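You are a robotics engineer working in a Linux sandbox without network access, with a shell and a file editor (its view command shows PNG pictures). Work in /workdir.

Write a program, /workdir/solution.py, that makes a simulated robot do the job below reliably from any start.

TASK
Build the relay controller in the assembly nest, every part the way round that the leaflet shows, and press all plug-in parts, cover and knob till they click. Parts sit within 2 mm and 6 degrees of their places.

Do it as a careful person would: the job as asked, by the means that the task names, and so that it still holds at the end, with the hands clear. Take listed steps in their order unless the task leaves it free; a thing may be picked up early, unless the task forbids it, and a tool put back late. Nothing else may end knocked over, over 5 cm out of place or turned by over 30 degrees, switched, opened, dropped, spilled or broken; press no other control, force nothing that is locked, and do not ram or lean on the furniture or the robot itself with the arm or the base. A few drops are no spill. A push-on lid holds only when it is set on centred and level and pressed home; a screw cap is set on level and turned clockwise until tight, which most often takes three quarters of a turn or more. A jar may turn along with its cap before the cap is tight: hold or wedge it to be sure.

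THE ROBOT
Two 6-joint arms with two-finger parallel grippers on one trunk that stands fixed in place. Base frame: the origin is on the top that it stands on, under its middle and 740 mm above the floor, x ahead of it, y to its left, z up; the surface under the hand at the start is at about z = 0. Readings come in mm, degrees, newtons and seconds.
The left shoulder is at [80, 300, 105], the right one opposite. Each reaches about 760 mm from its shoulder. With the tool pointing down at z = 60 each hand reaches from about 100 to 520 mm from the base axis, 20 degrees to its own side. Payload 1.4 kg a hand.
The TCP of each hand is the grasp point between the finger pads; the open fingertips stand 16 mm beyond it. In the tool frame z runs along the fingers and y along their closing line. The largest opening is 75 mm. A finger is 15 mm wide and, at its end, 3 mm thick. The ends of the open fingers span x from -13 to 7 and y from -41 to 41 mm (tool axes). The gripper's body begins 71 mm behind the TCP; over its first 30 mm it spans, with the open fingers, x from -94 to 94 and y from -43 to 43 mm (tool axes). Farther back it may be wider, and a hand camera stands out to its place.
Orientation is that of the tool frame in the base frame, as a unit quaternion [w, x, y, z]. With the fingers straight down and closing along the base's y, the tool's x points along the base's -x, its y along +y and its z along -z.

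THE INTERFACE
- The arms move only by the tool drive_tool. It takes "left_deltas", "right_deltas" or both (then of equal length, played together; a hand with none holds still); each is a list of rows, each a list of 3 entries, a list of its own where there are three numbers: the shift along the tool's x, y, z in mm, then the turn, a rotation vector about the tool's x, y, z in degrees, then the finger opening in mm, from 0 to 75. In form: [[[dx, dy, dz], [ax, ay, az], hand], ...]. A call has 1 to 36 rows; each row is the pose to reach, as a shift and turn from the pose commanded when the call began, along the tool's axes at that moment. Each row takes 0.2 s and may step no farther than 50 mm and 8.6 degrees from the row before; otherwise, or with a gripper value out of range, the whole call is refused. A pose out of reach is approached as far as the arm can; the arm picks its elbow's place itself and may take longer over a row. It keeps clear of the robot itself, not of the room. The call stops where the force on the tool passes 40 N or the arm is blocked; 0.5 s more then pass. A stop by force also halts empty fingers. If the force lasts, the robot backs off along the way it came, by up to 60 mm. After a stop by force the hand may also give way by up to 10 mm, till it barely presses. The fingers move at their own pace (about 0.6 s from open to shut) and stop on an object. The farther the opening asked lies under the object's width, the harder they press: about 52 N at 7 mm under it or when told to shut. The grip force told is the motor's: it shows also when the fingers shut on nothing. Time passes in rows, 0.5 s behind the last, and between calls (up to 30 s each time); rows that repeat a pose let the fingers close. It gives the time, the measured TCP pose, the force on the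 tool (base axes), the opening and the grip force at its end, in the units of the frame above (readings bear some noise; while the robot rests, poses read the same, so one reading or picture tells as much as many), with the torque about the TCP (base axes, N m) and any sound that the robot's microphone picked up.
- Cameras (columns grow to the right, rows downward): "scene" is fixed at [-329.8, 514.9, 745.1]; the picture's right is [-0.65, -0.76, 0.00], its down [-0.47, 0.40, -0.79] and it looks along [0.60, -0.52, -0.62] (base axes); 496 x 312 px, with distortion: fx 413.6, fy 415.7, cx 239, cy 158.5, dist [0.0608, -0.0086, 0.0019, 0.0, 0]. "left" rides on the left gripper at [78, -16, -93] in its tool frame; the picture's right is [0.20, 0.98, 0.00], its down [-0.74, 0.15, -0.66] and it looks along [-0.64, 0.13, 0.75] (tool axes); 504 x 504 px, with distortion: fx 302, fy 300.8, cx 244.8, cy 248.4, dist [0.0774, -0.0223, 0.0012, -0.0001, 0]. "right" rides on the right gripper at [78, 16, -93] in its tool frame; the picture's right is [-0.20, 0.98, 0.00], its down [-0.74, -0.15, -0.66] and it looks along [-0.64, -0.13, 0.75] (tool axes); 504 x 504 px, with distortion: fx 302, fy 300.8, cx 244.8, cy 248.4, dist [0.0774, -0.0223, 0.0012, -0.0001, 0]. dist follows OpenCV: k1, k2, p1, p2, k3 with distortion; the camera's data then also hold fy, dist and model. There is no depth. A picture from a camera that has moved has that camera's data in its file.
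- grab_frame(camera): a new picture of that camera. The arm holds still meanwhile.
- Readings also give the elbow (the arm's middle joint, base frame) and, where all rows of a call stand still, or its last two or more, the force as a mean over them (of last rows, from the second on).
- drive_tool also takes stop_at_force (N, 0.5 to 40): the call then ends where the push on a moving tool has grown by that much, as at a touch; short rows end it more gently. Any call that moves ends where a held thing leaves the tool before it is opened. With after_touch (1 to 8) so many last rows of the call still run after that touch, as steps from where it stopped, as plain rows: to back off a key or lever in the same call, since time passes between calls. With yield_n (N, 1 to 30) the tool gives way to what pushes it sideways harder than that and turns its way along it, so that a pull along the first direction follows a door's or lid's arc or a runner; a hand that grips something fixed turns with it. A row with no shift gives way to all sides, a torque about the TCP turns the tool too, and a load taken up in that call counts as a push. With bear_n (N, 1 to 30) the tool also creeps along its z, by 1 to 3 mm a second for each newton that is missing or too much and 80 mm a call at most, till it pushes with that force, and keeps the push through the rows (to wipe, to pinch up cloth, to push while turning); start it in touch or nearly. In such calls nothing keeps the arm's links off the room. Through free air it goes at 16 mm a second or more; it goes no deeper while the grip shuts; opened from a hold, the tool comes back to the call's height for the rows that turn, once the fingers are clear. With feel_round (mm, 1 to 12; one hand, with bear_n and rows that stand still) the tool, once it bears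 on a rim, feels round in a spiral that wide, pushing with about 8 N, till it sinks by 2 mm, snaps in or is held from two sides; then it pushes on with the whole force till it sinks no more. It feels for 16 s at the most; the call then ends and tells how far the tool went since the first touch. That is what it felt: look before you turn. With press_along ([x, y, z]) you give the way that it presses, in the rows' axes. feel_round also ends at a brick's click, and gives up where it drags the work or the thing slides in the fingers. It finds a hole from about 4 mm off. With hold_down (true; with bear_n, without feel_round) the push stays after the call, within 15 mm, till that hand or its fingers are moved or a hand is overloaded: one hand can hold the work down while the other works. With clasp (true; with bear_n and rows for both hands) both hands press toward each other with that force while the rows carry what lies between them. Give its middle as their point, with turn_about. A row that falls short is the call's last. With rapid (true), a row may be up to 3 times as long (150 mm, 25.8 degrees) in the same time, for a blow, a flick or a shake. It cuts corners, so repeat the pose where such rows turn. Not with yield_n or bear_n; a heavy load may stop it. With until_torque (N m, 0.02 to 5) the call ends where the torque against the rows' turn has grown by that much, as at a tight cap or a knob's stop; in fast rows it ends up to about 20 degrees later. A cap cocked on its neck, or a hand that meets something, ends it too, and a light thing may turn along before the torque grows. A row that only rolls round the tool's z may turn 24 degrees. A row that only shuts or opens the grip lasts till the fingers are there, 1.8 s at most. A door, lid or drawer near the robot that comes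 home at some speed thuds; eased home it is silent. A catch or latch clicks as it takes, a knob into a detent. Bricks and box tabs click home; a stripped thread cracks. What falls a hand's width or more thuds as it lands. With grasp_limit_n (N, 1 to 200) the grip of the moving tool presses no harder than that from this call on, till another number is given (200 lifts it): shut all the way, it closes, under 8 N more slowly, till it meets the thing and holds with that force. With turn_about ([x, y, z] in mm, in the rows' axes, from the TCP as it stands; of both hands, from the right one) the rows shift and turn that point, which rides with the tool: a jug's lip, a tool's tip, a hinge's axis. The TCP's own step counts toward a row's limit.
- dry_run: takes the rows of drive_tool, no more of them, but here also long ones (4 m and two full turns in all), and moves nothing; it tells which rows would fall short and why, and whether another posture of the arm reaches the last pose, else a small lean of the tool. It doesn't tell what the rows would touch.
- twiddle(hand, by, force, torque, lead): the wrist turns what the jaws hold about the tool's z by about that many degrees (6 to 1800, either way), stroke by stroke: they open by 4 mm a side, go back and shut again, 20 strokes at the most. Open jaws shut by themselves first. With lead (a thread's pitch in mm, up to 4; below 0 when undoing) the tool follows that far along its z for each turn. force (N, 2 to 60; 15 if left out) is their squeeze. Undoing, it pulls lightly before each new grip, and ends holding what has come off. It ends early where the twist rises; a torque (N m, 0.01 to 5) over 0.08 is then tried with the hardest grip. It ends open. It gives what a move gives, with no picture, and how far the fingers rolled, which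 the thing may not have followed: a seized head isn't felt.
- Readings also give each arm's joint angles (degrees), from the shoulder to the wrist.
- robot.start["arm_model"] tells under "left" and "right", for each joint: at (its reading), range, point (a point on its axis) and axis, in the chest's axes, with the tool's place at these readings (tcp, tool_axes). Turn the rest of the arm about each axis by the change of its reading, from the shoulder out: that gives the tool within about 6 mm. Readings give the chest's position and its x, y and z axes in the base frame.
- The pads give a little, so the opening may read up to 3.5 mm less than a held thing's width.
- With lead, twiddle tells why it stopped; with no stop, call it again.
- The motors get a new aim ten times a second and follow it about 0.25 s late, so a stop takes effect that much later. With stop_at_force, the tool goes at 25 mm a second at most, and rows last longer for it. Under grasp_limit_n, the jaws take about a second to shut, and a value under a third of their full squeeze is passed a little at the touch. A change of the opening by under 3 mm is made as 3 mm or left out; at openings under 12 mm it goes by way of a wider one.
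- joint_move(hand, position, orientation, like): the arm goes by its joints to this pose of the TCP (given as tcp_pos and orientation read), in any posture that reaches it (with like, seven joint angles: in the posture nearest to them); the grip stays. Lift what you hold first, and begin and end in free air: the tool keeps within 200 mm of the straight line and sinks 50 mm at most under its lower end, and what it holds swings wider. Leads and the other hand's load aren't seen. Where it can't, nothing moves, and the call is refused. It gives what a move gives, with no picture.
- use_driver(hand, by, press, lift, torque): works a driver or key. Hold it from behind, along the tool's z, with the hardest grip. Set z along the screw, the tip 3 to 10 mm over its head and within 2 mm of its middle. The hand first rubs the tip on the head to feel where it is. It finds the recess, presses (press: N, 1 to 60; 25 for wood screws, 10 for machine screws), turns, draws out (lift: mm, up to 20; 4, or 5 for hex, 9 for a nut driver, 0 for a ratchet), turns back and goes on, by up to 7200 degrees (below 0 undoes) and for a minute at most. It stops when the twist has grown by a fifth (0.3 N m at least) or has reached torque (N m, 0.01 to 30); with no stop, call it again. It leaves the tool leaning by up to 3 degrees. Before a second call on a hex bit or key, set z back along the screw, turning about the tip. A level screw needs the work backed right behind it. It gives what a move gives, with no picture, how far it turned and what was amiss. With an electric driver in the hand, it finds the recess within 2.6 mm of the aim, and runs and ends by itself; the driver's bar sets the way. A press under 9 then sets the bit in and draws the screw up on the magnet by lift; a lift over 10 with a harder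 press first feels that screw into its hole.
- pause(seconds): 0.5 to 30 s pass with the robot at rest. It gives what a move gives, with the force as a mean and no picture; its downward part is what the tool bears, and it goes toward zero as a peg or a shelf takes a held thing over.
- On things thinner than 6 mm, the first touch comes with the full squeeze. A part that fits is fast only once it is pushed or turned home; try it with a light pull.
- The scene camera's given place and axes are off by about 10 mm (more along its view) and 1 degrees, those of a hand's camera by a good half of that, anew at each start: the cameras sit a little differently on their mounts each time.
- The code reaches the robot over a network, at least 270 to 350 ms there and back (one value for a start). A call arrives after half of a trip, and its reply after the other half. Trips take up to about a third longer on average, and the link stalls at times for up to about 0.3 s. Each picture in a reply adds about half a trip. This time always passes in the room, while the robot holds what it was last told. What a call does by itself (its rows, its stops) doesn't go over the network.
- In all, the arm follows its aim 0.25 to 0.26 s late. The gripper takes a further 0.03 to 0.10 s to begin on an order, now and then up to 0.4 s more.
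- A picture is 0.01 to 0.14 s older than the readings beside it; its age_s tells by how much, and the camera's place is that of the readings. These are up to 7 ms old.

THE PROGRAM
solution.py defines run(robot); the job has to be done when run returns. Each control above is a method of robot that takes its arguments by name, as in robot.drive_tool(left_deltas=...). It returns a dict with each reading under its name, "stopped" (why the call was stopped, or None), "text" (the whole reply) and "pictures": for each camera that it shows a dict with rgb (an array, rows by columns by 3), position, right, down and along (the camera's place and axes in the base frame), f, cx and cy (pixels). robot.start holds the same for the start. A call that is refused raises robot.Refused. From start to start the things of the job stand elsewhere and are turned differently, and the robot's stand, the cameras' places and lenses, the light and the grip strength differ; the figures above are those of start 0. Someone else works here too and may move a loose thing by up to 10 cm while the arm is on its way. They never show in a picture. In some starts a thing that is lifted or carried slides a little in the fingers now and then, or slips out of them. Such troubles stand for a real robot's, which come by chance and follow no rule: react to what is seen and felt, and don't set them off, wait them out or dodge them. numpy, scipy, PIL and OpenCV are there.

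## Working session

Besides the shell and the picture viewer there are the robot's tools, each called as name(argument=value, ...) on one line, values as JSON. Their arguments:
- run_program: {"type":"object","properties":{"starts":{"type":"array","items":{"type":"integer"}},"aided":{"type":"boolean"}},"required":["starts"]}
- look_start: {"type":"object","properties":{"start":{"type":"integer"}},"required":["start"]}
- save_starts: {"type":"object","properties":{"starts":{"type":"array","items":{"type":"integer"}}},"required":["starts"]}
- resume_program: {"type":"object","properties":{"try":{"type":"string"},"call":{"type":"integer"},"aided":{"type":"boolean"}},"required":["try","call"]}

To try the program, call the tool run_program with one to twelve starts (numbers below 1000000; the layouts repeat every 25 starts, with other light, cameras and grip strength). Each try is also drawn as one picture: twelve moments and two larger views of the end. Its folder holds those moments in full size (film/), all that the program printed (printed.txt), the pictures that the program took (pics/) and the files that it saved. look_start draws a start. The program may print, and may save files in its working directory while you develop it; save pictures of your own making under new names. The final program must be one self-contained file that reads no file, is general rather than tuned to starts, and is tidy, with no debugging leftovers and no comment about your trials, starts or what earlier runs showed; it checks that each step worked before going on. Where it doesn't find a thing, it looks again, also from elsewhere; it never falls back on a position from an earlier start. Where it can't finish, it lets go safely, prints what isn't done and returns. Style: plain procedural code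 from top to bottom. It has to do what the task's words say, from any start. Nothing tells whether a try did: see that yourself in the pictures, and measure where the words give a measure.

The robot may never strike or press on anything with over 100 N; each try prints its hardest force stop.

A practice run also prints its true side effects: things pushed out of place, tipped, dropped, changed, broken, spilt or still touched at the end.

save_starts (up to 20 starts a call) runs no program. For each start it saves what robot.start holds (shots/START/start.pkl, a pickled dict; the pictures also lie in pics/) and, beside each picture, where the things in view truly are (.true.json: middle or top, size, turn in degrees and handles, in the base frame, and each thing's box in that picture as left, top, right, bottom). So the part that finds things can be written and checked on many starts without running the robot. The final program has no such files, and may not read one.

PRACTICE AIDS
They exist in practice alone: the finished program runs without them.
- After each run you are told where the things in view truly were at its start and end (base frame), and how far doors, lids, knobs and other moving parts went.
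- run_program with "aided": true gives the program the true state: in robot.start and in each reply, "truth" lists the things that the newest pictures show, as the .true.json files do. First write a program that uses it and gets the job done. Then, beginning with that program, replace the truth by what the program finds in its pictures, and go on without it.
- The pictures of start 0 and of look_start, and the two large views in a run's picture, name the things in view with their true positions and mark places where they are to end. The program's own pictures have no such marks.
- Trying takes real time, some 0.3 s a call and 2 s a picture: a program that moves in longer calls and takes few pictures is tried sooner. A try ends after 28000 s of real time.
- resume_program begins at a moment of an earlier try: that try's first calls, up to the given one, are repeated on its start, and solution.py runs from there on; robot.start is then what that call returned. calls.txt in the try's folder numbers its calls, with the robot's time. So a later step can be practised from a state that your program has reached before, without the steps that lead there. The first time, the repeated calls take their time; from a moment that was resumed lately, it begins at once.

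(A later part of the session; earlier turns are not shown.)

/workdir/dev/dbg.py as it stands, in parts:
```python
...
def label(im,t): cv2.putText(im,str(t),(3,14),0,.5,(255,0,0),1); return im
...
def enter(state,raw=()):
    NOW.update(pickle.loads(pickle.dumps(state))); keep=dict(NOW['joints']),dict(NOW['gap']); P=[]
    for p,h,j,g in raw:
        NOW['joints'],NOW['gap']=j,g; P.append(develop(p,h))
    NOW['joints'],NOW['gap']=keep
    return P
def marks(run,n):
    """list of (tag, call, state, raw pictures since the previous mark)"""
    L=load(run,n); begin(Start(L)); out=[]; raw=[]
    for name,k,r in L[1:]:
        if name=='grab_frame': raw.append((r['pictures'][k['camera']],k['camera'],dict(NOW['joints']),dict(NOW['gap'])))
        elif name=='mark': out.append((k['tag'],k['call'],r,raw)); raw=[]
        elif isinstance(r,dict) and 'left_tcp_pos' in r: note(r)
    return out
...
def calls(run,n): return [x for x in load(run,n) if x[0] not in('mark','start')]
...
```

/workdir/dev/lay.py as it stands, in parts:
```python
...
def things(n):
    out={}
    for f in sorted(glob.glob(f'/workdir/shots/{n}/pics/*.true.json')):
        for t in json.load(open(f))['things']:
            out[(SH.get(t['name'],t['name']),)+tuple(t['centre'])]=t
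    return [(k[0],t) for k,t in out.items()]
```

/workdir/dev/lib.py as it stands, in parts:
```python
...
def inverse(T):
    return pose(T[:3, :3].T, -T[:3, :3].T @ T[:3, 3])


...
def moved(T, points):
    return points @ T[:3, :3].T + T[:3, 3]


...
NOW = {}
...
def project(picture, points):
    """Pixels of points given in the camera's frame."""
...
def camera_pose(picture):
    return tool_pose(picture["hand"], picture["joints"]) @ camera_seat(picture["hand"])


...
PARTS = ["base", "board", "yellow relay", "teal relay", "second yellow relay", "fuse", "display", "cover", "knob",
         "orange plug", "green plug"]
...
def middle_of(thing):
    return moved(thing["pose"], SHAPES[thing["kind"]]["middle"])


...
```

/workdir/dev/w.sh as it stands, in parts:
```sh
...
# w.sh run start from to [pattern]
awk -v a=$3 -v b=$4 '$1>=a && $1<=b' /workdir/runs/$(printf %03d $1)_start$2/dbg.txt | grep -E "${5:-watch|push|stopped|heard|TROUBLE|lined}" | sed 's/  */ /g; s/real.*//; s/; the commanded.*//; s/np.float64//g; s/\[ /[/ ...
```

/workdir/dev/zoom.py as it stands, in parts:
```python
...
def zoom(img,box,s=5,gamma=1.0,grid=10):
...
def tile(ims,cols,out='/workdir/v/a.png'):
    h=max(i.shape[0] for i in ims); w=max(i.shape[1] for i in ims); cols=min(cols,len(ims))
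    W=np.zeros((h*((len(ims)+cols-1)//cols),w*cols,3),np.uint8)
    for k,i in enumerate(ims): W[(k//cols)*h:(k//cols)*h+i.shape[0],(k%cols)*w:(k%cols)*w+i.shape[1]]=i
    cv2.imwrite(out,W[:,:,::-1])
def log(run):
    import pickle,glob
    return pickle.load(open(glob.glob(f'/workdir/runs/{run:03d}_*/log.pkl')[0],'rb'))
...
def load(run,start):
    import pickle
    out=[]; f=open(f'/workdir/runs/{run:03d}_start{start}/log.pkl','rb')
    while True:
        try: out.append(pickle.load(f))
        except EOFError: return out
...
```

```bash
cd /workdir; for d in runs/027_*; do echo "== $d"; grep -E "dropped|RECOV|NO DROP|TROUBLE| move |blank|stopped|Trace|Error" $d/dbg.txt | sed 's/np.float64//g; s/array//g; s/ real.*//' | awk '{$2=""; print}' | cut -c1-95 | sed 's/  */ /g' | tr '\n' ';' | sed 's/blank 0\.[0-9]*/bl/g' | cut -c1-2300; echo; done
```

```text
== runs/027_start501
35 ## dropped knob;37 knob bl;47 move knob ('right', (42.05068298456038), ([385.92, 85.88, 2.89])) False;79 RECOVERED knob 0;81 move knob ('left', 0, ([418.56, 113.69, 0. ])) False;104 ## dropped display;108 display bl;155 display bl;157 display bl;171 display bl;173 display bl;211 TROUBLE the display can't be found;221 display bl;223 display bl;226 display bl;348 TROUBLE the display can't be found;368 RECOVERED display 2;370 move display ('left', 0, ([289.37, 362.97, 0. ])) False;387 NO DROP cover no place to drop;389 move cover ('left', 0, ([284.76, 445.73, 0. ])) False;409 NO DROP board no place to drop;411 move board ('left', 0, ([397.76, 307.05, -1.5 ])) False;428 NO DROP base no place to drop;430 move base ('left', 0, ([193.93, 39.41, 0. ])) False;

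== runs/027_start511
36 ## dropped knob;38 knob bl;40 knob bl;62 move knob [] ('left', (0.0), ([-65.78, -23.94, 0. ]));72 move knob ('left', (31.490824038364757), ([402.07, -41.42, 2.89])) False;79 TROUBLE the fingers missed the knob;83 move knob [] ('left', (50.0), ([-53.62, -45. , 0. ]));119 move knob [] ('left', (0.0), ([ 6.08, 34.47, 0. ]));134 move knob ('right', (34.83427110390253), ([415.82, -88.29, 2.89])) False;160 RECOVERED knob 1;162 move knob ('right', 0, ([398.36, -36.28, 0. ])) False;182 ## dropped display;184 display bl;186 display bl;194 display bl;196 display bl;200 display bl;204 display bl;206 display bl;243 TROUBLE the display can't be found;249 display bl;257 display bl;261 display bl;263 display bl;339 TROUBLE the display can't be found;345 display bl;351 display bl;353 display bl;361 display bl;365 display bl;367 display bl;405 move display [] None;405 TROUBLE the display can't be moved;417 NO DROP cover no place to drop;419 move cover ('left', 0, ([389.55, 320.97, 0. ])) False;439 ## dropped board;451 RECOVERED board 0;453 move board ('left', 0, ([273.61, 298.86, -1.5 ])) False;454 stopped: stopped in row 6 (left hand): the held thing left the tool; the commanded pose is;455 TROUBLE the left arm was stopped on its way: stopped in row 6 (left hand): the held thing ;456 TROUBLE the board slipped out of the fingers;468 RECOVERED board 2;470 move board ('left', 0, ([344.05, 129.73, -1.5 ])) False;480 NO DROP base no way;

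== runs/027_start513
35 NO DROP knob no place to drop;37 move knob ('right', 0, ([393.77, -26.15, 0. ])) False;58 ## dropped display;100 display bl;104 display bl;120 display bl;122 move display ('right', (34.26474926128087), ([247.17, 163.41, 23.49])) False;132 TROUBLE the fingers missed the display;138 move display ('right', (40.92977521094039), ([378.47, 37.29, 23.49])) False;146 TROUBLE the fingers missed the display;148 display bl;166 display bl;168 display bl;182 display bl;205 display bl;207 display bl;207 TROUBLE the display can't be found;222 ## dropped cover;226 cover bl;228 cover bl;349 TROUBLE the cover can't be found;505 TROUBLE the cover can't be found;667 TROUBLE the cover can't be found;

== runs/027_start519
22 knob bl;24 knob bl;41 ## dropped knob;44 knob bl;57 RECOVERED knob 0;59 move knob ('left', 0, ([392.05, 8.47, 0. ])) False;82 ## dropped display;95 RECOVERED display 0;97 move display ('left', 0, ([195.49, 343.71, 0. ])) False;114 NO DROP cover no place to drop;116 move cover ('left', 0, ([391.98, -10.47, 58.07])) False;137 ## dropped board;149 RECOVERED board 0;151 move board ('left', 0, ([312.07, 428.65, -1.5 ])) False;168 NO DROP base no place to drop;170 move base ('left', 0, ([ 183.23, -118.02, 0. ])) False;

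== runs/027_start520
35 NO DROP knob no place to drop;37 move knob ('right', 0, ([398.96, -49.37, 0. ])) False;58 ## dropped display;69 display bl;117 display bl;119 display bl;157 TROUBLE the display can't be found;163 display bl;165 display bl;211 display bl;213 display bl;215 display bl;245 display bl;247 display bl;261 display bl;264 display bl;264 TROUBLE the display can't be found;270 display bl;272 display bl;286 display bl;303 display bl;305 display bl;307 display bl;349 TROUBLE the display can't be found;361 NO DROP cover no place to drop;363 move cover ('left', 0, ([421.12, 234.38, 0. ])) False;383 ## dropped board;395 RECOVERED board 0;397 move board ('left', 0, ([328.81, 395.57, -1.5 ])) False;420 ## dropped base;434 RECOVERED base 0;436 move base ('left', 0, ([178.19, 212.43, 0. ])) False;

== runs/027_start522
35 ## dropped knob;39 move knob ('right', (18.319691533744795), ([189.18, -24.16, 9.9 ])) False;56 move knob ('left', (39.129906416486385), ([300.44, 369.83, 1.85])) False;83 RECOVERED knob 0;85 move knob ('left', 0, ([193.96, 14.45, 0. ])) False;106 ## dropped display;109 display bl;111 display bl;137 move display ('left', (49.63359154276137), ([173.13, -72.72, 4.56])) False;164 RECOVERED display 0;166 move display ('right', 0, ([182.23, -55.75, 0. ])) False;186 ## dropped cover;190 move cover ('left', (0.06695074725968908), ([206.79, 359.81, 0. ])) False;215 RECOVERED cover 0;217 move cover ('left', 0, ([243.47, 368.8 , 0. ])) False;239 ## dropped board;251 RECOVERED board 0;253 move board ('left', 0, ([377.2 , 194.72, -1.5 ])) False;270 NO DROP base no place to drop;272 move base ('left', 0, ([319.98, 127.99, 0. ])) False;
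```

```bash
cd /workdir/dev; python - <<'E'
from dbg import *
M=marks(27,513)
for tag,c,st,raw in M:
    th=st['things']; print(tag,c,{k:(middle_of(th[k]).round().tolist(), round(float(np.degrees(np.arctan2(th[k]['pose'][1,0],th[k]['pose'][0,0]))))) for k in ('bin','display','cover') if k in th})
L=calls(27,513)
for i,(name,k,r) in enumerate(L,1):
    if isinstance(r,dict) and name=='drive_tool':
        p=np.array(r['right_tcp_pos'])
        if np.linalg.norm(p[:2]-(635,-570))<230 and p[2]<160: print(i,p,np.round(r['right_contact_force']),r.get('heard'),r.get('stopped'))
E
sed -n 1,400p /workdir/runs/027_start513/dbg.txt | awk '$1>=58 && $1<=150' | grep -v "flat\|settled" | cut -c1-150
```

```text
survey 20 {'bin': ([634.0, 746.0, 29.0], -85), 'display': ([473.0, -458.0, 7.0], -87), 'cover': ([430.0, 195.0, 19.0], -86)}
dropped display 58 {'bin': ([634.0, 746.0, 29.0], -85), 'display': ([238.0, 190.0, 10.0], 0), 'cover': ([430.0, 195.0, 19.0], -86)}
trouble display 132 {'bin': ([634.0, 746.0, 29.0], -85), 'display': ([575.0, -562.0, 24.0], 89), 'cover': ([429.0, 195.0, 19.0], -86)}
trouble display 146 {'bin': ([634.0, 746.0, 29.0], -85), 'display': ([578.0, -570.0, 22.0], 90), 'cover': ([429.0, 195.0, 19.0], -86)}
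trouble display 207 {'bin': ([634.0, 746.0, 29.0], -85), 'cover': ([429.0, 195.0, 19.0], -86)}
dropped cover 222 {'bin': ([634.0, 746.0, 29.0], -85), 'cover': ([234.0, 288.0, 30.0], -94)}
trouble cover 349 {'bin': ([634.0, 746.0, 29.0], -85), 'display': ([187.0, 249.0, 25.0], -79)}
trouble cover 505 {'bin': ([634.0, 746.0, 29.0], -85), 'display': ([187.0, 249.0, 25.0], -79)}
trouble cover 667 {'bin': ([634.0, 746.0, 29.0], -85), 'display': ([187.0, 249.0, 25.0], -79)}
end 667 {'bin': ([634.0, 746.0, 29.0], -85), 'display': ([187.0, 249.0, 25.0], -79)}
43 [ 493.8 -428.4  103.4] [ 2. -0.  0.] None None
45 [ 531.8 -482.9   78.8] [2. 0. 1.] None None
47 [ 487.  -458.1   58.6] [ 7. -4.  2.] None None
49 [ 482.4 -459.4   40.5] [ 1. -2. -0.] None None
50 [ 482.9 -459.5   21.5] [ 6. -3.  1.] None None
51 [ 483.7 -458.5   21.9] [ 6. -2.  1.] None None
52 [ 483.5 -459.1   21.4] [ 0. -1.  0.] None None
53 [ 483.5 -457.7   47.1] [-4.  2. -1.] None None
55 [ 483.8 -458.    47.4] [-0.  1.  0.] None None
99 [ 517.9 -492.4  117. ] [-1.  1. -0.] None None
101 [ 502.2 -574.8  129.1] [-4.  7. -1.] None None
103 [ 502.  -574.7  125.7] [ 4. -4.  1.] None None
105 [ 502.1 -574.4  125.9] [ 2. -2. -0.] None None
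107 [ 502.  -574.5  125.9] [ 1. -2.  0.] None None
109 [ 502.  -574.4  125.9] [ 0. -1.  0.] None None
117 [ 522.5 -589.3   92.1] [ 5. -6. -0.] None None
119 [ 612.6 -572.7  104.7] [ 6. -4.  0.] None None
121 [ 571.7 -589.4  121. ] [ 8. -3. -1.] None None
123 [ 560.8 -562.6   72.7] [-3.  2. -1.] None None
125 [ 552.5 -560.6   64.2] [ 4. -2.  0.] None None
127 [ 564.8 -561.3   62. ] [-7.  4. -0.] None None
128 [ 562.9 -561.3   57.1] [ 3. -2.  2.] None None
129 [ 576.7 -560.8   44.9] [-4.  1.  0.] None None
130 [ 577.2 -561.    39.5] [ 1. -1.  0.] None None
131 [ 577.8 -560.7   40.3] [-0.  0. -0.] None None
132 [ 555.7 -560.5   58.7] [ 4. -3. -0.] None None
133 [ 531.1 -562.4  112.9] [1. 0. 1.] None None
135 [ 553.7 -548.2   91.7] [-5.  2.  0.] None None
137 [ 553.3 -548.6   91.1] [-2.  1. -0.] None None
139 [ 565.4 -573.9   69.1] [-8.  5. -2.] None None
141 [ 580.9 -574.5   58. ] [-8.  6. -1.] None None
142 [ 594.2 -572.9   43.7] [-2.  0.  0.] None None
143 [ 592.7 -574.5   43.8] [-1.  0.  1.] None None
144 [ 592.7 -574.2   41.4] [ 1. -1.  1.] None None
145 [ 592.3 -573.9   40.4] [ 1. -0.  0.] None None
146 [ 570.3 -572.9   63.2] [ 3. -2.  0.] None None
147 [ 533.6 -570.4  104.4] [ 2. -2.  2.] None None
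151 [ 644.6 -481.7   79.8] [-7.  3.  0.] None None
153 [ 642.4 -521.1   89.5] [-8.  3.  1.] None None
155 [ 643.  -521.5   89.2] [-4.  2.  2.] None None
157 [ 577.8 -495.7   81.9] [-1. -0.  0.] None None
159 [ 577.2 -498.5   82.4] [ 2. -1.  1.] None None
161 [ 577.2 -498.3   82. ] [ 1. -1.  0.] None None
163 [ 577.1 -498.4   81.9] [1. 0. 1.] None None
165 [ 487.9 -490.5  105.8] [ 3. -2.  2.] None None
167 [ 438.3 -582.6  105.3] [-1.  2. -0.] None None
169 [ 438.7 -582.6  104.8] [-1.  1. -1.] None None
177 [ 478.3 -557.9   85.1] [-1.  2. -0.] None None
179 [ 540.3 -532.3   78.4] [-2.  1.  1.] None None
181 [ 536.2 -547.4   79.9] [-3.  1. -1.] None None
183 [ 536.2 -547.6   80.1] [-2.  0. -1.] None None
185 [ 547.3 -615.3  115. ] [-1.  2. -0.] None None
187 [ 541.7 -532.7   76.2] [-3.  1.  0.] None None
189 [ 541.8 -532.8   76.6] [-2.  0. -1.] None None
204 [ 463. -540.   92.] [-2.  2.  0.] None None
206 [ 620.1 -497.3  140.6] [ 7. -2.  2.] None None
208 [ 620.1 -497.7  139.7] [ 0. -0.  1.] None None
210 [ 620.1 -497.6  139.4] [ 1. -0.  1.] None None
212 [ 619.8 -497.3  139.1] [-1.  0.  1.] None None
214 [ 619.8 -497.3  139.1] [-0. -0.  1.] None None
215 [ 619.8 -497.3  139. ] [-0. -1. -0.] None None
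216 [ 619.8 -497.3  139. ] [ 0. -1.  0.] None None
217 [ 619.8 -497.3  138.9] [0. 0. 1.] None None
218 [ 619.8 -497.3  138.9] [-0. -1.  0.] None None
220 [ 619.8 -497.2  138.8] [ 1. -1.  1.] None None
221 [ 619.7 -497.2  138.7] [-0. -0.  0.] None None
222 [ 619.7 -497.2  138.6] [-0. -1.  0.] None None
223 [ 619.8 -497.   138.6] [-0. -0.  1.] None None
225 [ 619.8 -497.2  138.3] [ 0.  1. -0.] None None
227 [ 619.8 -497.2  138.1] [-0.  0.  0.] None None
229 [ 619.8 -497.2  138. ] [-0. -1.  1.] None None
260 [ 603.1 -410.2  137.7] [ 1. -1.  2.] None None
262 [ 603.1 -410.2  137.4] [-1.  0. -0.] None None
264 [ 545.2 -435.4  159.4] [-4. -0. -2.] None None
266 [ 545.2 -435.4  159.7] [ 1. -1. -1.] None None
306 [ 518.  -476.2  159.2] [2. 0. 1.] None None
308 [ 517.7 -476.6  159.2] [-0. -1.  0.] None None
310 [ 517.7 -476.7  159.3] [ 1.  0. -0.] None None
340 [ 431.5 -462.9  128.6] [-0.  1.  0.] None None
346 [ 517.3 -450.7  159.2] [-2.  0. -1.] None None
348 [ 517.2 -450.6  159.2] [ 1.  1. -0.] None None
350 [ 517.1 -450.7  159.3] [2. 0. 2.] None None
420 [ 518.1 -389.5  159.6] [ 3. -2.  2.] None None
422 [ 518.7 -388.2  159.6] [-2.  2. -0.] None None
424 [ 534.7 -458.2  154.9] [ 4. -2.  1.] None None
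426 [ 534.5 -458.9  154.4] [2. 1. 1.] None None
464 [ 507.9 -466.   154.1] [ 4. -4.  0.] None None
466 [ 508.7 -465.3  154.1] [-0. -0. -1.] None None
502 [ 509.3 -445.   159.8] [-3.  2. -1.] None None
544 [ 506.  -508.4  157.8] [-2.  2. -1.] None None
546 [ 506.2 -508.2  157.8] [-1.  1. -0.] None None
582 [ 478.7 -481.5  137. ] [-6.  2. -2.] None None
584 [ 479.  -481.2  138.1] [-1.  1. -2.] None None
586 [ 479.1 -481.2  138.3] [-2.  1. -1.] None None
588 [ 479.1 -481.5  138.4] [-1. -0. -0.] None None
590 [ 479.1 -481.5  138.6] [-1. -0. -1.] None None
614 [ 440.2 -489.6  156.6] [-0.  0. -0.] None None
616 [ 440.1 -489.7  156.7] [-1.  1. -1.] None None
622 [ 487.4 -443.9  142.1] [2. 0. 0.] None None
624 [ 487.3 -444.2  142. ] [-0.  1. -1.] None None
626 [ 487.3 -444.3  141.9] [ 0. -1. -1.] None None
664 [ 442.6 -516.3  152.5] [-0.  0. -2.] None None
666 [ 442.8 -516.3  152.7] [-0.  1. -1.] None None
  58   126 ## dropped display real 157 cpu 17
  60   129    display 1 right q 0.43 lead 118 [220.7 196.6  28.4] [-0.32  0.94 -0.14]
  63   138    display 2 right q 0.41 lead 8 [228.8 197.2  15.1] [0.02 0.99 0.13]
  64   145    short by 9
  68   152    display 1 left q 0.50 lead 19 [207.4 217.6   5.7] [ 0.25 -0.04  0.97]
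  70   157    display 2 left q 0.45 lead 105 [206.1 211.7   1.1] [-0.29 -0.01  0.96]
  72   162    display 3 left q 0.46 lead 97 [207.  211.8   1.1] [ 0.01 -0.31  0.95]
  74   167    display 4 left q 0.46 lead 38 [207.  211.5   1.2] [ 0.   -0.34  0.94]
 100   222    display blank 0.37
 101   226    short by 8
 104   228    display blank 0.39
 118   256    display 1 right q 0.55 lead 99 [ 551.8 -575.6   32. ] [-0.09  0.98  0.16]
 120   260    display blank 0.31
 122   269    display 2 right q 0.51 lead 41 [ 551.2 -574.9   34.9] [-0.04  0.98  0.18]
 122   269 carry display None None
 122   269 move display ('right', np.float64(34.26474926128087), array([247.17, 163.41,  23.49])) False
 124   274    sight q 0.47 [266]
 124   274    hover [ 8.3  0.3 -1.5  0.2 -0.3  0.5]
 126   276    sight q 0.45 [245]
 126   276    hover [-4.7 -0.4 -0.4  0.6 -0.5 -0.5]
 130   283    closed [-1.2 -0.3 -0.9 -0.  -0.2 -0.1] 0.0 40
 132   286 TROUBLE the fingers missed the display
 132   286 ## trouble display real 331 cpu 32
 134   292    display 1 right q 0.61 lead 70 [ 565.9 -562.    28.2] [0.09 0.98 0.16]
 135   295    short by 9
 138   298    display 2 right q 0.57 lead 97 [ 566.4 -561.6   28.8] [0.1  0.97 0.23]
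 138   298 carry display None None
 138   298 move display ('right', np.float64(40.92977521094039), array([378.47,  37.29,  23.49])) False
 140   305    sight q 0.52 [256]
 140   305    hover [-4.1 -1.5  6.8 -1.3 -0.3 -0.7]
 144   312    closed [-0.3  0.5 -2.  -0.   0.1 -0.1] 0.0 40
 146   315 TROUBLE the fingers missed the display
 146   315 ## trouble display real 358 cpu 35
 148   320    display blank 0.42
 150   324    display 1 right q 0.54 lead 118 [ 671.4 -496.5   22. ] [0.25 0.97 0.08]
```

```bash
cd /workdir/dev; python - <<'E'
from dbg import *
import glob,re,lay
lay.SH['rework bin']='rework'
for d in sorted(glob.glob('/workdir/runs/02[457]_*')):
    run,n=map(int,re.findall(r'(\d+)_start(\d+)',d)[0])
    f=open(d+'/log.pkl','rb')
    while True:
        a,k,r=pickle.load(f)
        if a=='mark': break
    th=r['things']; N=inverse(th['nest']['pose'])
    tr={k:t for k,t in lay.things(n%25)}
    print(run,n,'nest',th['nest']['pose'][:2,3].round(),'bin',moved(N,middle_of(th['bin'])).round() if 'bin' in th else None,'true',[(k,moved(N,np.array(tr[k]['centre'])).round()[:2].tolist()) for k in ('bin','rework') if k in tr], 'missing',[p for p in PARTS if p not in th])
E
```

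```text
24 403 nest [368. 159.] bin [505. 334.  33.] true [('bin', [492.0, 338.0])] missing []
24 404 nest [375. 156.] bin [502. 333.  31.] true [('bin', [490.0, 338.0])] missing []
24 407 nest [367. 163.] bin [494. 335.  31.] true [('bin', [501.0, 332.0])] missing []
24 408 nest [372. 160.] bin [502. 341.  33.] true [('bin', [498.0, 333.0])] missing []
24 409 nest [ 389. -196.] bin [470. 351.  25.] true [('rework', [-823.0, 328.0])] missing []
24 410 nest [376. 169.] bin [497. 334.  31.] true [('bin', [513.0, 328.0])] missing []
24 413 nest [292. -72.] bin [498. 320.  34.] true [('bin', [493.0, 350.0])] missing []
24 414 nest [370. 172.] bin [499. 337.  27.] true [('bin', [516.0, 326.0])] missing []
24 417 nest [388. 162.] bin [499. 339.  28.] true [('bin', [511.0, 322.0])] missing []
24 418 nest [384. 160.] bin [496. 336.  30.] true [('bin', [502.0, 330.0])] missing []
24 423 nest [303. -74.] bin [503. 328.  32.] true [('bin', [487.0, 344.0])] missing []
24 424 nest [373. 154.] bin [500. 337.  29.] true [('bin', [490.0, 336.0])] missing []
25 501 nest [298. 138.] bin [506. 332.  32.] true [('bin', [516.0, 324.0])] missing []
25 503 nest [368. 162.] bin [500. 336.  35.] true [('bin', [497.0, 336.0])] missing []
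25 506 nest [296. -67.] bin [502. 321.  33.] true [('bin', [508.0, 331.0])] missing []
25 509 nest [ 390. -196.] bin [500. 351.  23.] true [('rework', [-822.0, 329.0])] missing []
25 511 nest [295. -70.] bin [505. 331.  25.] true [('bin', [499.0, 341.0])] missing []
25 514 nest [370. 172.] bin [498. 338.  28.] true [('bin', [517.0, 325.0])] missing []
25 516 nest [383. 159.] bin [495. 337.  33.] true [('bin', [504.0, 327.0])] missing []
25 517 nest [387. 160.] bin [505. 333.  32.] true [('bin', [507.0, 324.0])] missing []
25 519 nest [291. 130.] bin [505. 334.  25.] true [('bin', [502.0, 342.0])] missing []
25 520 nest [297.  38.] bin [-811.  320.   32.] true [('bin', [515.0, 327.0])] missing []
25 521 nest [380. 157.] bin [504. 331.  33.] true [('bin', [498.0, 331.0])] missing []
25 523 nest [305. -76.] bin [499. 320.  33.] true [('bin', [484.0, 344.0])] missing []
27 501 nest [299. 138.] bin [505. 334.  36.] true [('bin', [516.0, 324.0])] missing []
27 511 nest [296. -70.] bin [506. 328.  35.] true [('bin', [500.0, 339.0])] missing []
27 513 nest [293. -70.] bin [-818.  337.   36.] true [('bin', [498.0, 345.0])] missing []
27 519 nest [290. 130.] bin [507. 332.  32.] true [('bin', [500.0, 344.0])] missing []
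27 520 nest [297.  38.] bin [500. 330.  38.] true [('bin', [515.0, 327.0])] missing []
27 522 nest [302. -70.] bin [500. 321.  39.] true [('bin', [500.0, 333.0])] missing []
```

```bash
cd /workdir/dev; python - <<'E'
from dbg import *
ims=[]
for n,cs in [(501,(106,108)),(511,(184,186)),(513,(60,63,68,70)),(520,(60,62,64,66)),(522,(109,111))]:
    L=calls(27,n); M=marks(27,n); tag,c,st,raw=next(m for m in M if m[0]=='dropped display'); i=[m[0] for m in M].index(tag)
    P=enter(st,M[i+1][3][:len(cs)]); m=middle_of(NOW['things']['display'])
    for p in P:
        u=project(p,moved(inverse(camera_pose(p)),m)).astype(int).clip(130,374)
        ims.append(label(cv2.resize(zoom(p['rgb'],[u[0]-130,u[1]-130,u[0]+130,u[1]+130],1.3,.8,0),(320,320)),n))
tile(ims,5)
E
```

```text
(no output)
```

View /workdir/v/a.png

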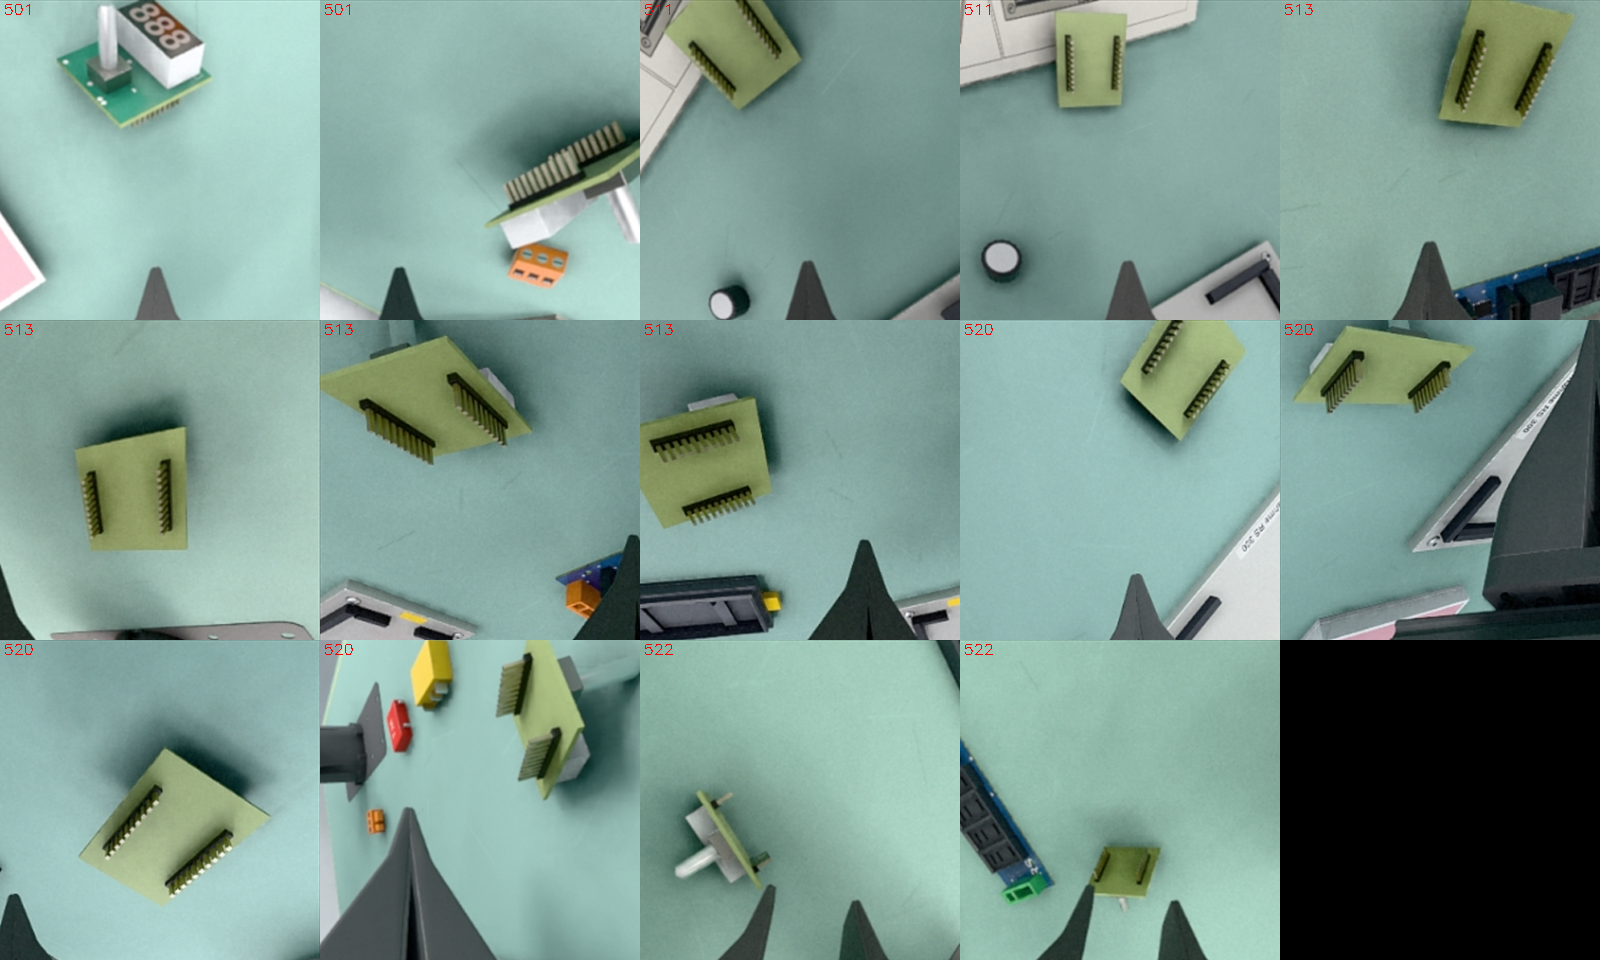

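```bash
cd /workdir; cat src/30_shapes.py; sed -n 1,110p src/40_vision.py
```

```text
# ---------------------------------------------------------------- shapes
# A shape is a set of coloured convex solids with its origin in the middle of its underside.
# Parts share the nest's axes: x along it, away from the yellow mark, and y away from its label.

COLOURS = {"mat": (135, 180, 172), "pale": (205, 205, 205), "dark": (45, 48, 55), "yellow": (230, 198, 55),
           "orange": (205, 120, 42), "red": (200, 55, 50), "teal": (45, 164, 170), "green": (65, 170, 104),
           "pcb": (40, 105, 85), "blue": (25, 70, 130), "pink": (240, 178, 196),
           "hole": (5, 5, 5), "steel": (180, 185, 188), "digits": (60, 58, 62), "grey": (70, 78, 88)}
PAINTS = list(COLOURS)
PALETTE = np.array(list(COLOURS.values()), float)


def box(x, y, z):
    """Corners of a box; each extent is a pair, or one number for as much to both sides of zero."""
    return list(itertools.product(*[(-e, e) if np.isscalar(e) else e for e in (x, y, z)]))


def span(middle, half):
    return middle - half, middle + half


def drum(x, y, radius, z, sides=20):
    angles = np.arange(sides) * 2 * np.pi / sides
    return [(x + radius * np.cos(a), y + radius * np.sin(a), height) for a in angles for height in z]


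def patch(x, y, z):
    return box(x, y, (z - 0.1, z + 0.05))


def pin(half, y, top, tip=(1, 0.4, 1.5)):
    return box(half, y, (tip[2], top + 0.1)) + box(half - tip[0], (y[0] + tip[1], y[1] - tip[1]), (0, 0))


def ring(x, half_x, half_y, profile):
    """Four bars round a rectangle; the profile gives (distance in from the outside, height)."""
    return [bar for s in (-1, 1) for bar in (
        [(x + s * (half_x - d), y, z) for y in (-half_y, half_y) for d, z in profile],
        [(x + u, s * (half_y - d), z) for u in (-half_x, half_x) for d, z in profile])]


def nest_solids():
    stop = [(0, 8), (7.4, 8), (7.4, 15.3), (2.45, 15.3), (0, 12.8)]
    solids = [(box(124.7, 44.8, (7.9, 8)), "pale"), (patch((-123, -113), 8, 8), "yellow")]
    solids += [([(sx * x, sy * (28.6 + d), z) for x in (62, 110) for d, z in stop], "dark")
               for sx in (-1, 1) for sy in (-1, 1)]
    return solids + [([(sx * (102.6 + d), y, z) for y in ys for d, z in stop], "dark")
                     for sx, ys in ((1, (-28.6, 28.6)), (-1, (10, 28.6)), (-1, (-28.6, -10)))]


def base_solids():
    bars = [box(102, 28, (0, 2))] + ring(0, 102, 28, [(0, 0), (5, 0), (5, 8.7), (0, 8.7)])
    bars += ring(0, 99.1, 25.1, [(0, 8.7), (0, 12.45), (2.1, 14), (2.1, 8.7)])
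    bars += [box(span(x, 4), 23.1, (1, 6)) for x in (-74, -25, 25, 74)]
    bars += [drum(x, -16, 2, (1, 9.6), 8) + [(x, -16, 12)] for x in (-74, 74)]
    return [(bar, "grey") for bar in bars] + [(box((-110.7, -102), 7.7, (0.3, 5.4)), "yellow")]


def board_solids():
    solids = [(box(96, 22, (1.5, 1.6)), "blue"), (box(span(-88, 6), 16, (1.6, 18)), "green"),
              (box(span(88, 6), 12.5, (1.6, 18)), "orange"), (box(span(14.4, 10.8), 13.7, (1.6, 26.3)), "dark")]
    solids += [(box(span(x, 3.5), 15, (1.6, 22)), "dark") for x in (34, 62)]
    rim = [(0, 8), (2.2, 8), (2.2, 9.1), (0.3, 11.3), (0, 11.3)]
    for x, half_x, half_y, slot, ys in [(x, 9.1, 17.2, 4, (-10, 3, 10)) for x in RELAY_XS] + [(FUSE_X, 7.3, 18.8, 3, (-10, 10))]:
        solids += [(bar, "dark") for bar in [box(span(x, half_x), half_y, (1.6, 8))] + ring(x, half_x, half_y, rim)]
        solids += [(patch(span(x, slot), span(y, 1.2), 8), "hole") for y in ys]
    return solids


def cover_solids():
    solids = [(box(102, 28, (0, 13.75)), "pale"), (box(73, 28, (0, 38.3)), "pale"), (patch((-66, 22), 22, 38.3), "blue"),
              (patch((30.3, 66.2), (0.6, 20.6), 38.3), "dark"), (drum(48, -12, 5.3, (38.2, 38.35), 16), "dark")]
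    solids += [(patch(x, 17.3, 13.75), "dark") for x in ((80.6, 95.2), (-95.2, -80.6))]
    return solids + [(box(span(-62.8 + 6 * k, 1), 28.05, (16.8, 29.7)), "dark") for k in range(9)]


def relay_solids(paint):
    return ([(box(6.1, 14.3, (6.1, 29.8)), paint), (patch(6.05, (-13.6, -8.4), 29.8), "pale")]
            + [(pin(3.5, span(y, 0.75), 6), "steel") for y in (-10, 3, 10)])


def fuse_solids():
    return [(box(4.7, 16, (5.7, 27)), "red")] + [(pin(3, span(y, 0.5), 5.7), "steel") for y in (-10, 10)]


def plug_solids(paint, half, prongs, poles):
    solids = [(box(6.4, half, (8.2, 27)), paint)] + [(pin(3, y, 8.2, (0.6, 0.6, 1.2)), paint) for y in prongs]
    for y in (np.arange(poles) - (poles - 1) / 2) * 7.6:
        solids += [(box((6.3, 6.45), span(y, 2.5), (15.4, 20)), "hole"), (drum(0, y, 2.6, (26.9, 27.1), 10), "steel")]
    return solids


def display_solids():
    return [(box(20, 22, (8, 9.6)), "pcb"), (box(15.8, (3, 18.8), (9.6, 20.3)), "steel"), (patch(15.6, (3.2, 18.6), 20.3), "digits"),
            (box(6, (-18, -6), (9.6, 15.2)), "steel"), (drum(0, -12, 2.8, (15.2, 35), 12), "steel"),
            (box(span(-14, 0.5), 12, (0, 8)), "dark"), (box(span(14, 0.5), 12, (0, 8)), "dark")]


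def finger_solids(gap):
    sections = [[(x, gap / 2 + y, z) for x in (back, 6.7 - 0.5 * (z == 16)) for y in (inner, outer)]
                for z, back, inner, outer in FINGER]
    return [([(x, s * y, z) for x, y, z in a + b], "dark") for a, b in zip(sections, sections[1:]) for s in (-1, 1)]


def hull(points):
    """The planes and the edges of the convex solid round some points."""
    shell = ConvexHull(points)
    planes, face = np.unique(np.round(shell.equations, 5) + 0.0, axis=0, return_inverse=True)
    edges = {tuple(sorted(np.delete(corners, k))) for i, corners in enumerate(shell.simplices) for k in range(3)
             if face[i] != face[shell.neighbors[i, k]]}
    return planes, shell.points[np.array(sorted(edges))]


def make_bulk(clouds, step=12.0, padding=0.0):
    """Tables for keeping some convex clouds of points clear of others, by padding at least."""
    clouds = [np.array(cloud, float) for cloud in clouds]
    corners, skin = np.vstack(clouds), []
    for shell in map(ConvexHull, clouds):
        for triangle in shell.points[shell.simplices]:
            count = int(np.ptp(triangle, axis=0).max() / step * 1.5) + 1
            i, j = np.tril_indices(count + 1)
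            skin.append(np.column_stack([count - i, i - j, j]) / count @ triangle)
    skin = np.vstack(skin)
    skin = np.vstack([corners, skin[np.unique(np.round(skin / step), axis=0, return_index=True)[1]]])
    middle = (corners.min(0) + corners.max(0)) / 2
    return dict(clouds=clouds, planes=np.array([np.resize(hull(cloud)[0], (12, 4)) for cloud in clouds]) - (0, 0, 0, padding),
                skin=np.vstack([skin.T, np.ones(len(skin))]), middle=np.append(middle, 1), padding=padding,
                radius=np.linalg.norm(corners - middle, axis=1).max() + padding)


def make_shape(solids, step, body=None, bulk=None):
    """Tables for drawing a shape, for finding it in pictures and for keeping clear of it.

    body is the box that its outline follows; bulk are simpler solids to keep clear of.
    """
    corners = np.vstack([points for points, _ in solids])
    body = corners if body is None else np.array(body, float)
    low, high = body.min(0), body.max(0)
    hulls = [hull(np.array(points, float)) for points, _ in solids]
    shape = dict(planes=np.array([np.vstack([planes] + [(0, 0, 0, -1)] * (24 - len(planes))) for planes, _ in hulls]),
                 paint=np.array([PAINTS.index(paint) for _, paint in solids]), middle=(low + high) / 2, half=(high - low) / 2,
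                 corners=np.array(box(*zip(corners.min(0), corners.max(0)))), radius=np.linalg.norm(high - low) / 2)
    shape["bulk"] = make_bulk([shape["corners"]] if bulk is None else bulk, 12 * step)
    dots = []
    for a, b in np.vstack([edges for _, edges in hulls]):
        length = np.linalg.norm(b - a)
        count = max(1, int(length / step))
        along = (np.arange(count)[:, None] + 0.5) / count
        dots.append(np.hstack([a + (b - a) * along, np.tile((b - a) / length, (count, 1)), np.minimum(along, 1 - along) * length]))
    shape["dots"] = np.vstack(dots)
    return shape


def joined(members):
    """One shape, for fitting only, of several (shape, pose)."""
    dots = [np.hstack([moved(T, shape["dots"][:, :3]), shape["dots"][:, 3:6] @ T[:3, :3].T, shape["dots"][:, 6:]]) for shape, T in members]
    return dict(planes=np.vstack([shape["planes"] @ inverse(T) for shape, T in members]), dots=np.vstack(dots),
                paint=np.concatenate([shape["paint"] for shape, _ in members]), middle=np.zeros(3))


# Finger sections in the tool frame: z, x of the sloping back, and y of the inner and outer face.
FINGER = [(16, -4.4, 0.1, 2.4), (14, -6, 0, 3.1), (0, -18.6, 0.1, 5.5), (-11.5, -28.9, 0.8, 7.6),
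          (-30, -45.6, 1.9, 15.4), (-50, -68, 3.1, 23.8), (-62, -94, 4.5, 25)]
RELAY_XS, FUSE_X = (-59, -41, -23), -6.5
LEAFLET = [(x, y, z) for x in (-210, 210) for y, z in ((-96.5, 0), (38, 265), (40, 264), (-94.5, 0))]

SHAPES = {
    "nest": make_shape(nest_solids(), 1.2, box(124.7, 44.8, (0, 8)), [box(124.7, 44.8, (0, 8))] + [s for s, _ in nest_solids()[2:]]),
    "base": make_shape(base_solids(), 1.2, box(102, 28, (0, 10))),
    "board": make_shape(board_solids(), 0.8, box(96, 22, (0, 10)), [box(96, 22, (0, 1.6))] + [s for s, _ in board_solids()[1:6]]
                        + [box((-68, 1), 18.8, (0, 11.3))]),
    "cover": make_shape(cover_solids(), 1.0, None, [s for s, _ in cover_solids()[:2]]),
    "yellow relay": make_shape(relay_solids("yellow"), 0.5, box(6.25, 14.5, (6, 30))),
    "teal relay": make_shape(relay_solids("teal"), 0.5, box(6.25, 14.5, (6, 30))),
    "fuse": make_shape(fuse_solids(), 0.5, box(4.7, 16, (5.7, 27))),
    "orange plug": make_shape(plug_solids("orange", 12, [(-10, -3.7), (-0.6, 9.8)], 3), 0.5),
    "green plug": make_shape(plug_solids("green", 15.5, [(-13.3, -6.9), (-3.9, 13.4)], 4), 0.5),
    "display": make_shape(display_solids(), 0.5, box(20, 22, (8, 12)), [box(20, 22, (0, 9.6)), box(15.8, (3, 18.8), (9, 20.3)),
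                                                                        box(3, span(-12, 3), (9, 35))]),
    "knob": make_shape([(drum(0, 0, 9.65, (0, 15.7)), "dark"), (drum(0, 0, 7.75, (15.6, 15.8)), "pale")], 0.5, None,
                       [drum(0, 0, 10, (0, 15.8), 10)]),
    "tray": make_shape([(box(88, 56, (0, 14)), "pale"), (patch(85, 53, 14), "pink")], 2.0),
    "bin": make_shape([(box(75, 55, (0, 60)), "dark")], 2.0),
    "leaflet": make_shape([(LEAFLET, "pale")], 3.0, None, [[(x, y - 5, z) for x, y, z in LEAFLET] + box(210, (0, 96.5), (0, 0))]),
}
PALM = make_shape([(box((-94, 7), 41, (-84, -64)), "dark"), (drum(-44, 0, 31, (-170, -84), 10), "dark")], 20)
FINGER_SHAPES = {}


def finger_shape(gap):
    gap = -1.4 if gap < 0.5 else round(gap * 4) / 4
    if gap not in FINGER_SHAPES:
        shape = make_shape(finger_solids(gap), 0.7, None, [box(1, 1, 1)])
        shape["dots"] = shape["dots"][(shape["dots"][:, 2] > -46) & (shape["dots"][:, 0] > -42)]
        FINGER_SHAPES[gap] = shape
    return FINGER_SHAPES[gap]
# ---------------------------------------------------------------- seeing
# A picture is the robot's dict with a few more entries. A scene is a list of (shape, pose).

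def project(picture, points):
    """Pixels of points given in the camera's frame."""
    depth = np.maximum(points[..., 2], 1)
    x, y = points[..., 0] / depth, points[..., 1] / depth
    k1, k2, p1, p2 = picture["dist"][:4]
    r = np.minimum(x * x + y * y, 2.0)
    gain = 1 + k1 * r + k2 * r * r
    return np.stack([picture["f"] * (x * gain + 2 * p1 * x * y + p2 * (r + 2 * x * x)) + picture["cx"],
                     picture["fy"] * (y * gain + p1 * (r + 2 * y * y) + 2 * p2 * x * y) + picture["cy"]], -1)


def rays(picture, pixels):
    """Directions in the camera's frame, with z = 1, of some pixels."""
    lens = np.array([[picture["f"], 0, picture["cx"]], [0, picture["fy"], picture["cy"]], [0, 0, 1]])
    flat = cv2.undistortPoints(np.array(pixels, float).reshape(-1, 1, 2), lens, np.array(picture["dist"], float))[:, 0]
    return np.column_stack([flat, np.ones(len(flat))])


def camera_pose(picture):
    return tool_pose(picture["hand"], picture["joints"]) @ camera_seat(picture["hand"])


def cast(scene, directions):
    """Depth, paint, face normal and scene index of what rays meet; the scene is in the camera's frame."""
    count = len(directions)
    nearness, paint = np.full(count, 1e-6, np.float32), np.zeros(count, int)
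    normal, owner = np.zeros((count, 3)), np.full(count, -1)
    columns = directions.T.astype(np.float32)
    for index, (shape, T) in enumerate(scene):
        planes = shape["planes"] @ inverse(T)
        scaled = (planes[..., :3] / -planes[..., 3:]).astype(np.float32)
        front, solids = planes[..., 3] > 0, np.arange(len(planes))[:, None]
        sides = []
        for side, filler in ((front, 9), (~front & planes[..., :3].any(2), -9)):
            order = np.argsort(~side, 1, "stable")[:, :max(1, side.sum(1).max())]
            rows = np.where(side[solids, order, None], scaled[solids, order], np.float32([0, 0, filler]))
            sides.append((order, (rows.reshape(-1, 3) @ columns).reshape(*order.shape, count)))
        enter = sides[0][1].min(1)
        enter[(enter < sides[1][1].max(1)) | (enter > 1)] = 0
        hit = np.flatnonzero(enter.max(0) > nearness)
        solid = enter[:, hit].argmax(0)
        nearness[hit], owner[hit], paint[hit] = enter[solid, hit], index, shape["paint"][solid]
        normal[hit] = planes[solid, sides[0][0][solid, sides[0][1][solid, :, hit].argmin(1)], :3]
    return 1 / nearness, paint, normal, owner


def overlapping(picture, scene, pixels):
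    """Those members of a scene in the camera's frame that may show among some pixels."""
    low, high = pixels.min(0) - 6, pixels.max(0) + 6
    kept = []
    for shape, T in scene:
        corners = moved(T, shape["corners"])
        outline = project(picture, corners)
        if corners[:, 2].max() > 0 and (corners[:, 2].min() < 10 or (outline.max(0) > low).all() and (outline.min(0) < high).all()):
            kept.append((shape, T))
    return kept


def edge_samples(picture, shape, T, others):
    """Points on those edges of a shape that should show, with the change across each of colour and of tint alone."""
    dots = shape["dots"]
    points, tangents = moved(T, dots[:, :3]), dots[:, 3:6] @ T[:3, :3].T
    pixels = project(picture, points)
    along = project(picture, points + 0.1 * tangents) - pixels
    scale = np.linalg.norm(along, axis=1) * 10
    inside = (points[:, 2] > 20) & (pixels > 4).all(1) & (pixels < np.array(picture["rgb"].shape[1::-1]) - 5).all(1)
    run = np.cumsum(inside * scale * np.linalg.norm(np.diff(dots[:, :3], axis=0, prepend=0), axis=1).clip(0, 3))
    spaced = np.diff(run // max(2.5, run[-1] / 2500), prepend=-1) > 0
    index = np.flatnonzero(inside & spaced & (dots[:, 6] * scale > 0.9))
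    index = index[~picture["covered"][pixels[index, 1].astype(int), pixels[index, 0].astype(int)]]
    if len(index) < 6:
        return None
    scene = [(shape, T)] + overlapping(picture, others, pixels[index])
    index = index[cast(scene, points[index] / points[index, 2:])[0] > points[index, 2] - 0.25]
    if len(index) < 6:
        return None
    across = unit(along[index])[:, ::-1] * (-1, 1)
    sight, aside = points[index] / points[index, 2:], np.column_stack([across, np.zeros(len(index))]) / picture["f"]
    (depth_a, paint_a, normal_a, owner_a), (depth_b, paint_b, normal_b, owner_b) = (cast(scene, sight + s * aside) for s in (-0.4, 0.4))
    coloured = paint_a != paint_b
    folded = ((normal_a * normal_b).sum(1) < 0.85) | (np.abs(depth_a - depth_b) > 2.5)
    width = np.where(coloured, 1.4, 3.0)[:, None]
    alone = (cast(scene, sight - width * aside)[1] == paint_a) & (cast(scene, sight + width * aside)[1] == paint_b)
    keep = (coloured | folded) & alone & ((owner_a == 0) | (owner_b == 0))
    if keep.sum() < 6:
        return None
    change = PALETTE[paint_b[keep]] - PALETTE[paint_a[keep]]
    tint = change - change.mean(1, keepdims=True)
    return dict(points=dots[index[keep], :3], pixels=pixels[index[keep]], across=across[keep], coloured=coloured[keep],
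                changes=np.stack([unit(change), 1.3 * unit(tint) * (np.linalg.norm(tint, axis=1, keepdims=True) > 25)], 2))


def find_edges(picture, samples, reach):
    """Adds to each sample the offsets and strengths of the best edges within reach pixels across it."""
    offsets = np.arange(-reach - 1, reach + 1.01, 0.5)
    line = samples["pixels"][:, None] + samples["across"][:, None] * offsets[:, None]
    along = samples["across"][:, None, ::-1] * (1, -1)
    profile = sum(cv2.remap(picture["colour"], (line + k * along).astype(np.float32), None, cv2.INTER_CUBIC,
                            borderMode=cv2.BORDER_REPLICATE) for k in (-1, 0, 1)) / 3
    slope = (profile[:, 3:] + profile[:, 2:-1] - profile[:, 1:-2] - profile[:, :-3]) / 2
    offsets = (offsets[3:] + offsets[:-3]) / 2
    score = np.where(samples["coloured"][:, None], (slope @ samples["changes"]).max(2), np.linalg.norm(slope, axis=2))
    middle = score[:, 1:-1]
    peaks = np.where((middle > score[:, :-2]) & (middle >= score[:, 2:]) & (middle > 2), middle, 0)
    best, row = np.argsort(-peaks, 1)[:, :4], np.arange(len(peaks))[:, None]
    a, b, c = score[row, best], score[row, best + 1], score[row, best + 2]
    samples["offsets"] = offsets[best + 1] + 0.5 * np.clip(0.5 * (a - c) / np.minimum(a - 2 * b + c, -1e-6), -0.5, 0.5)
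```

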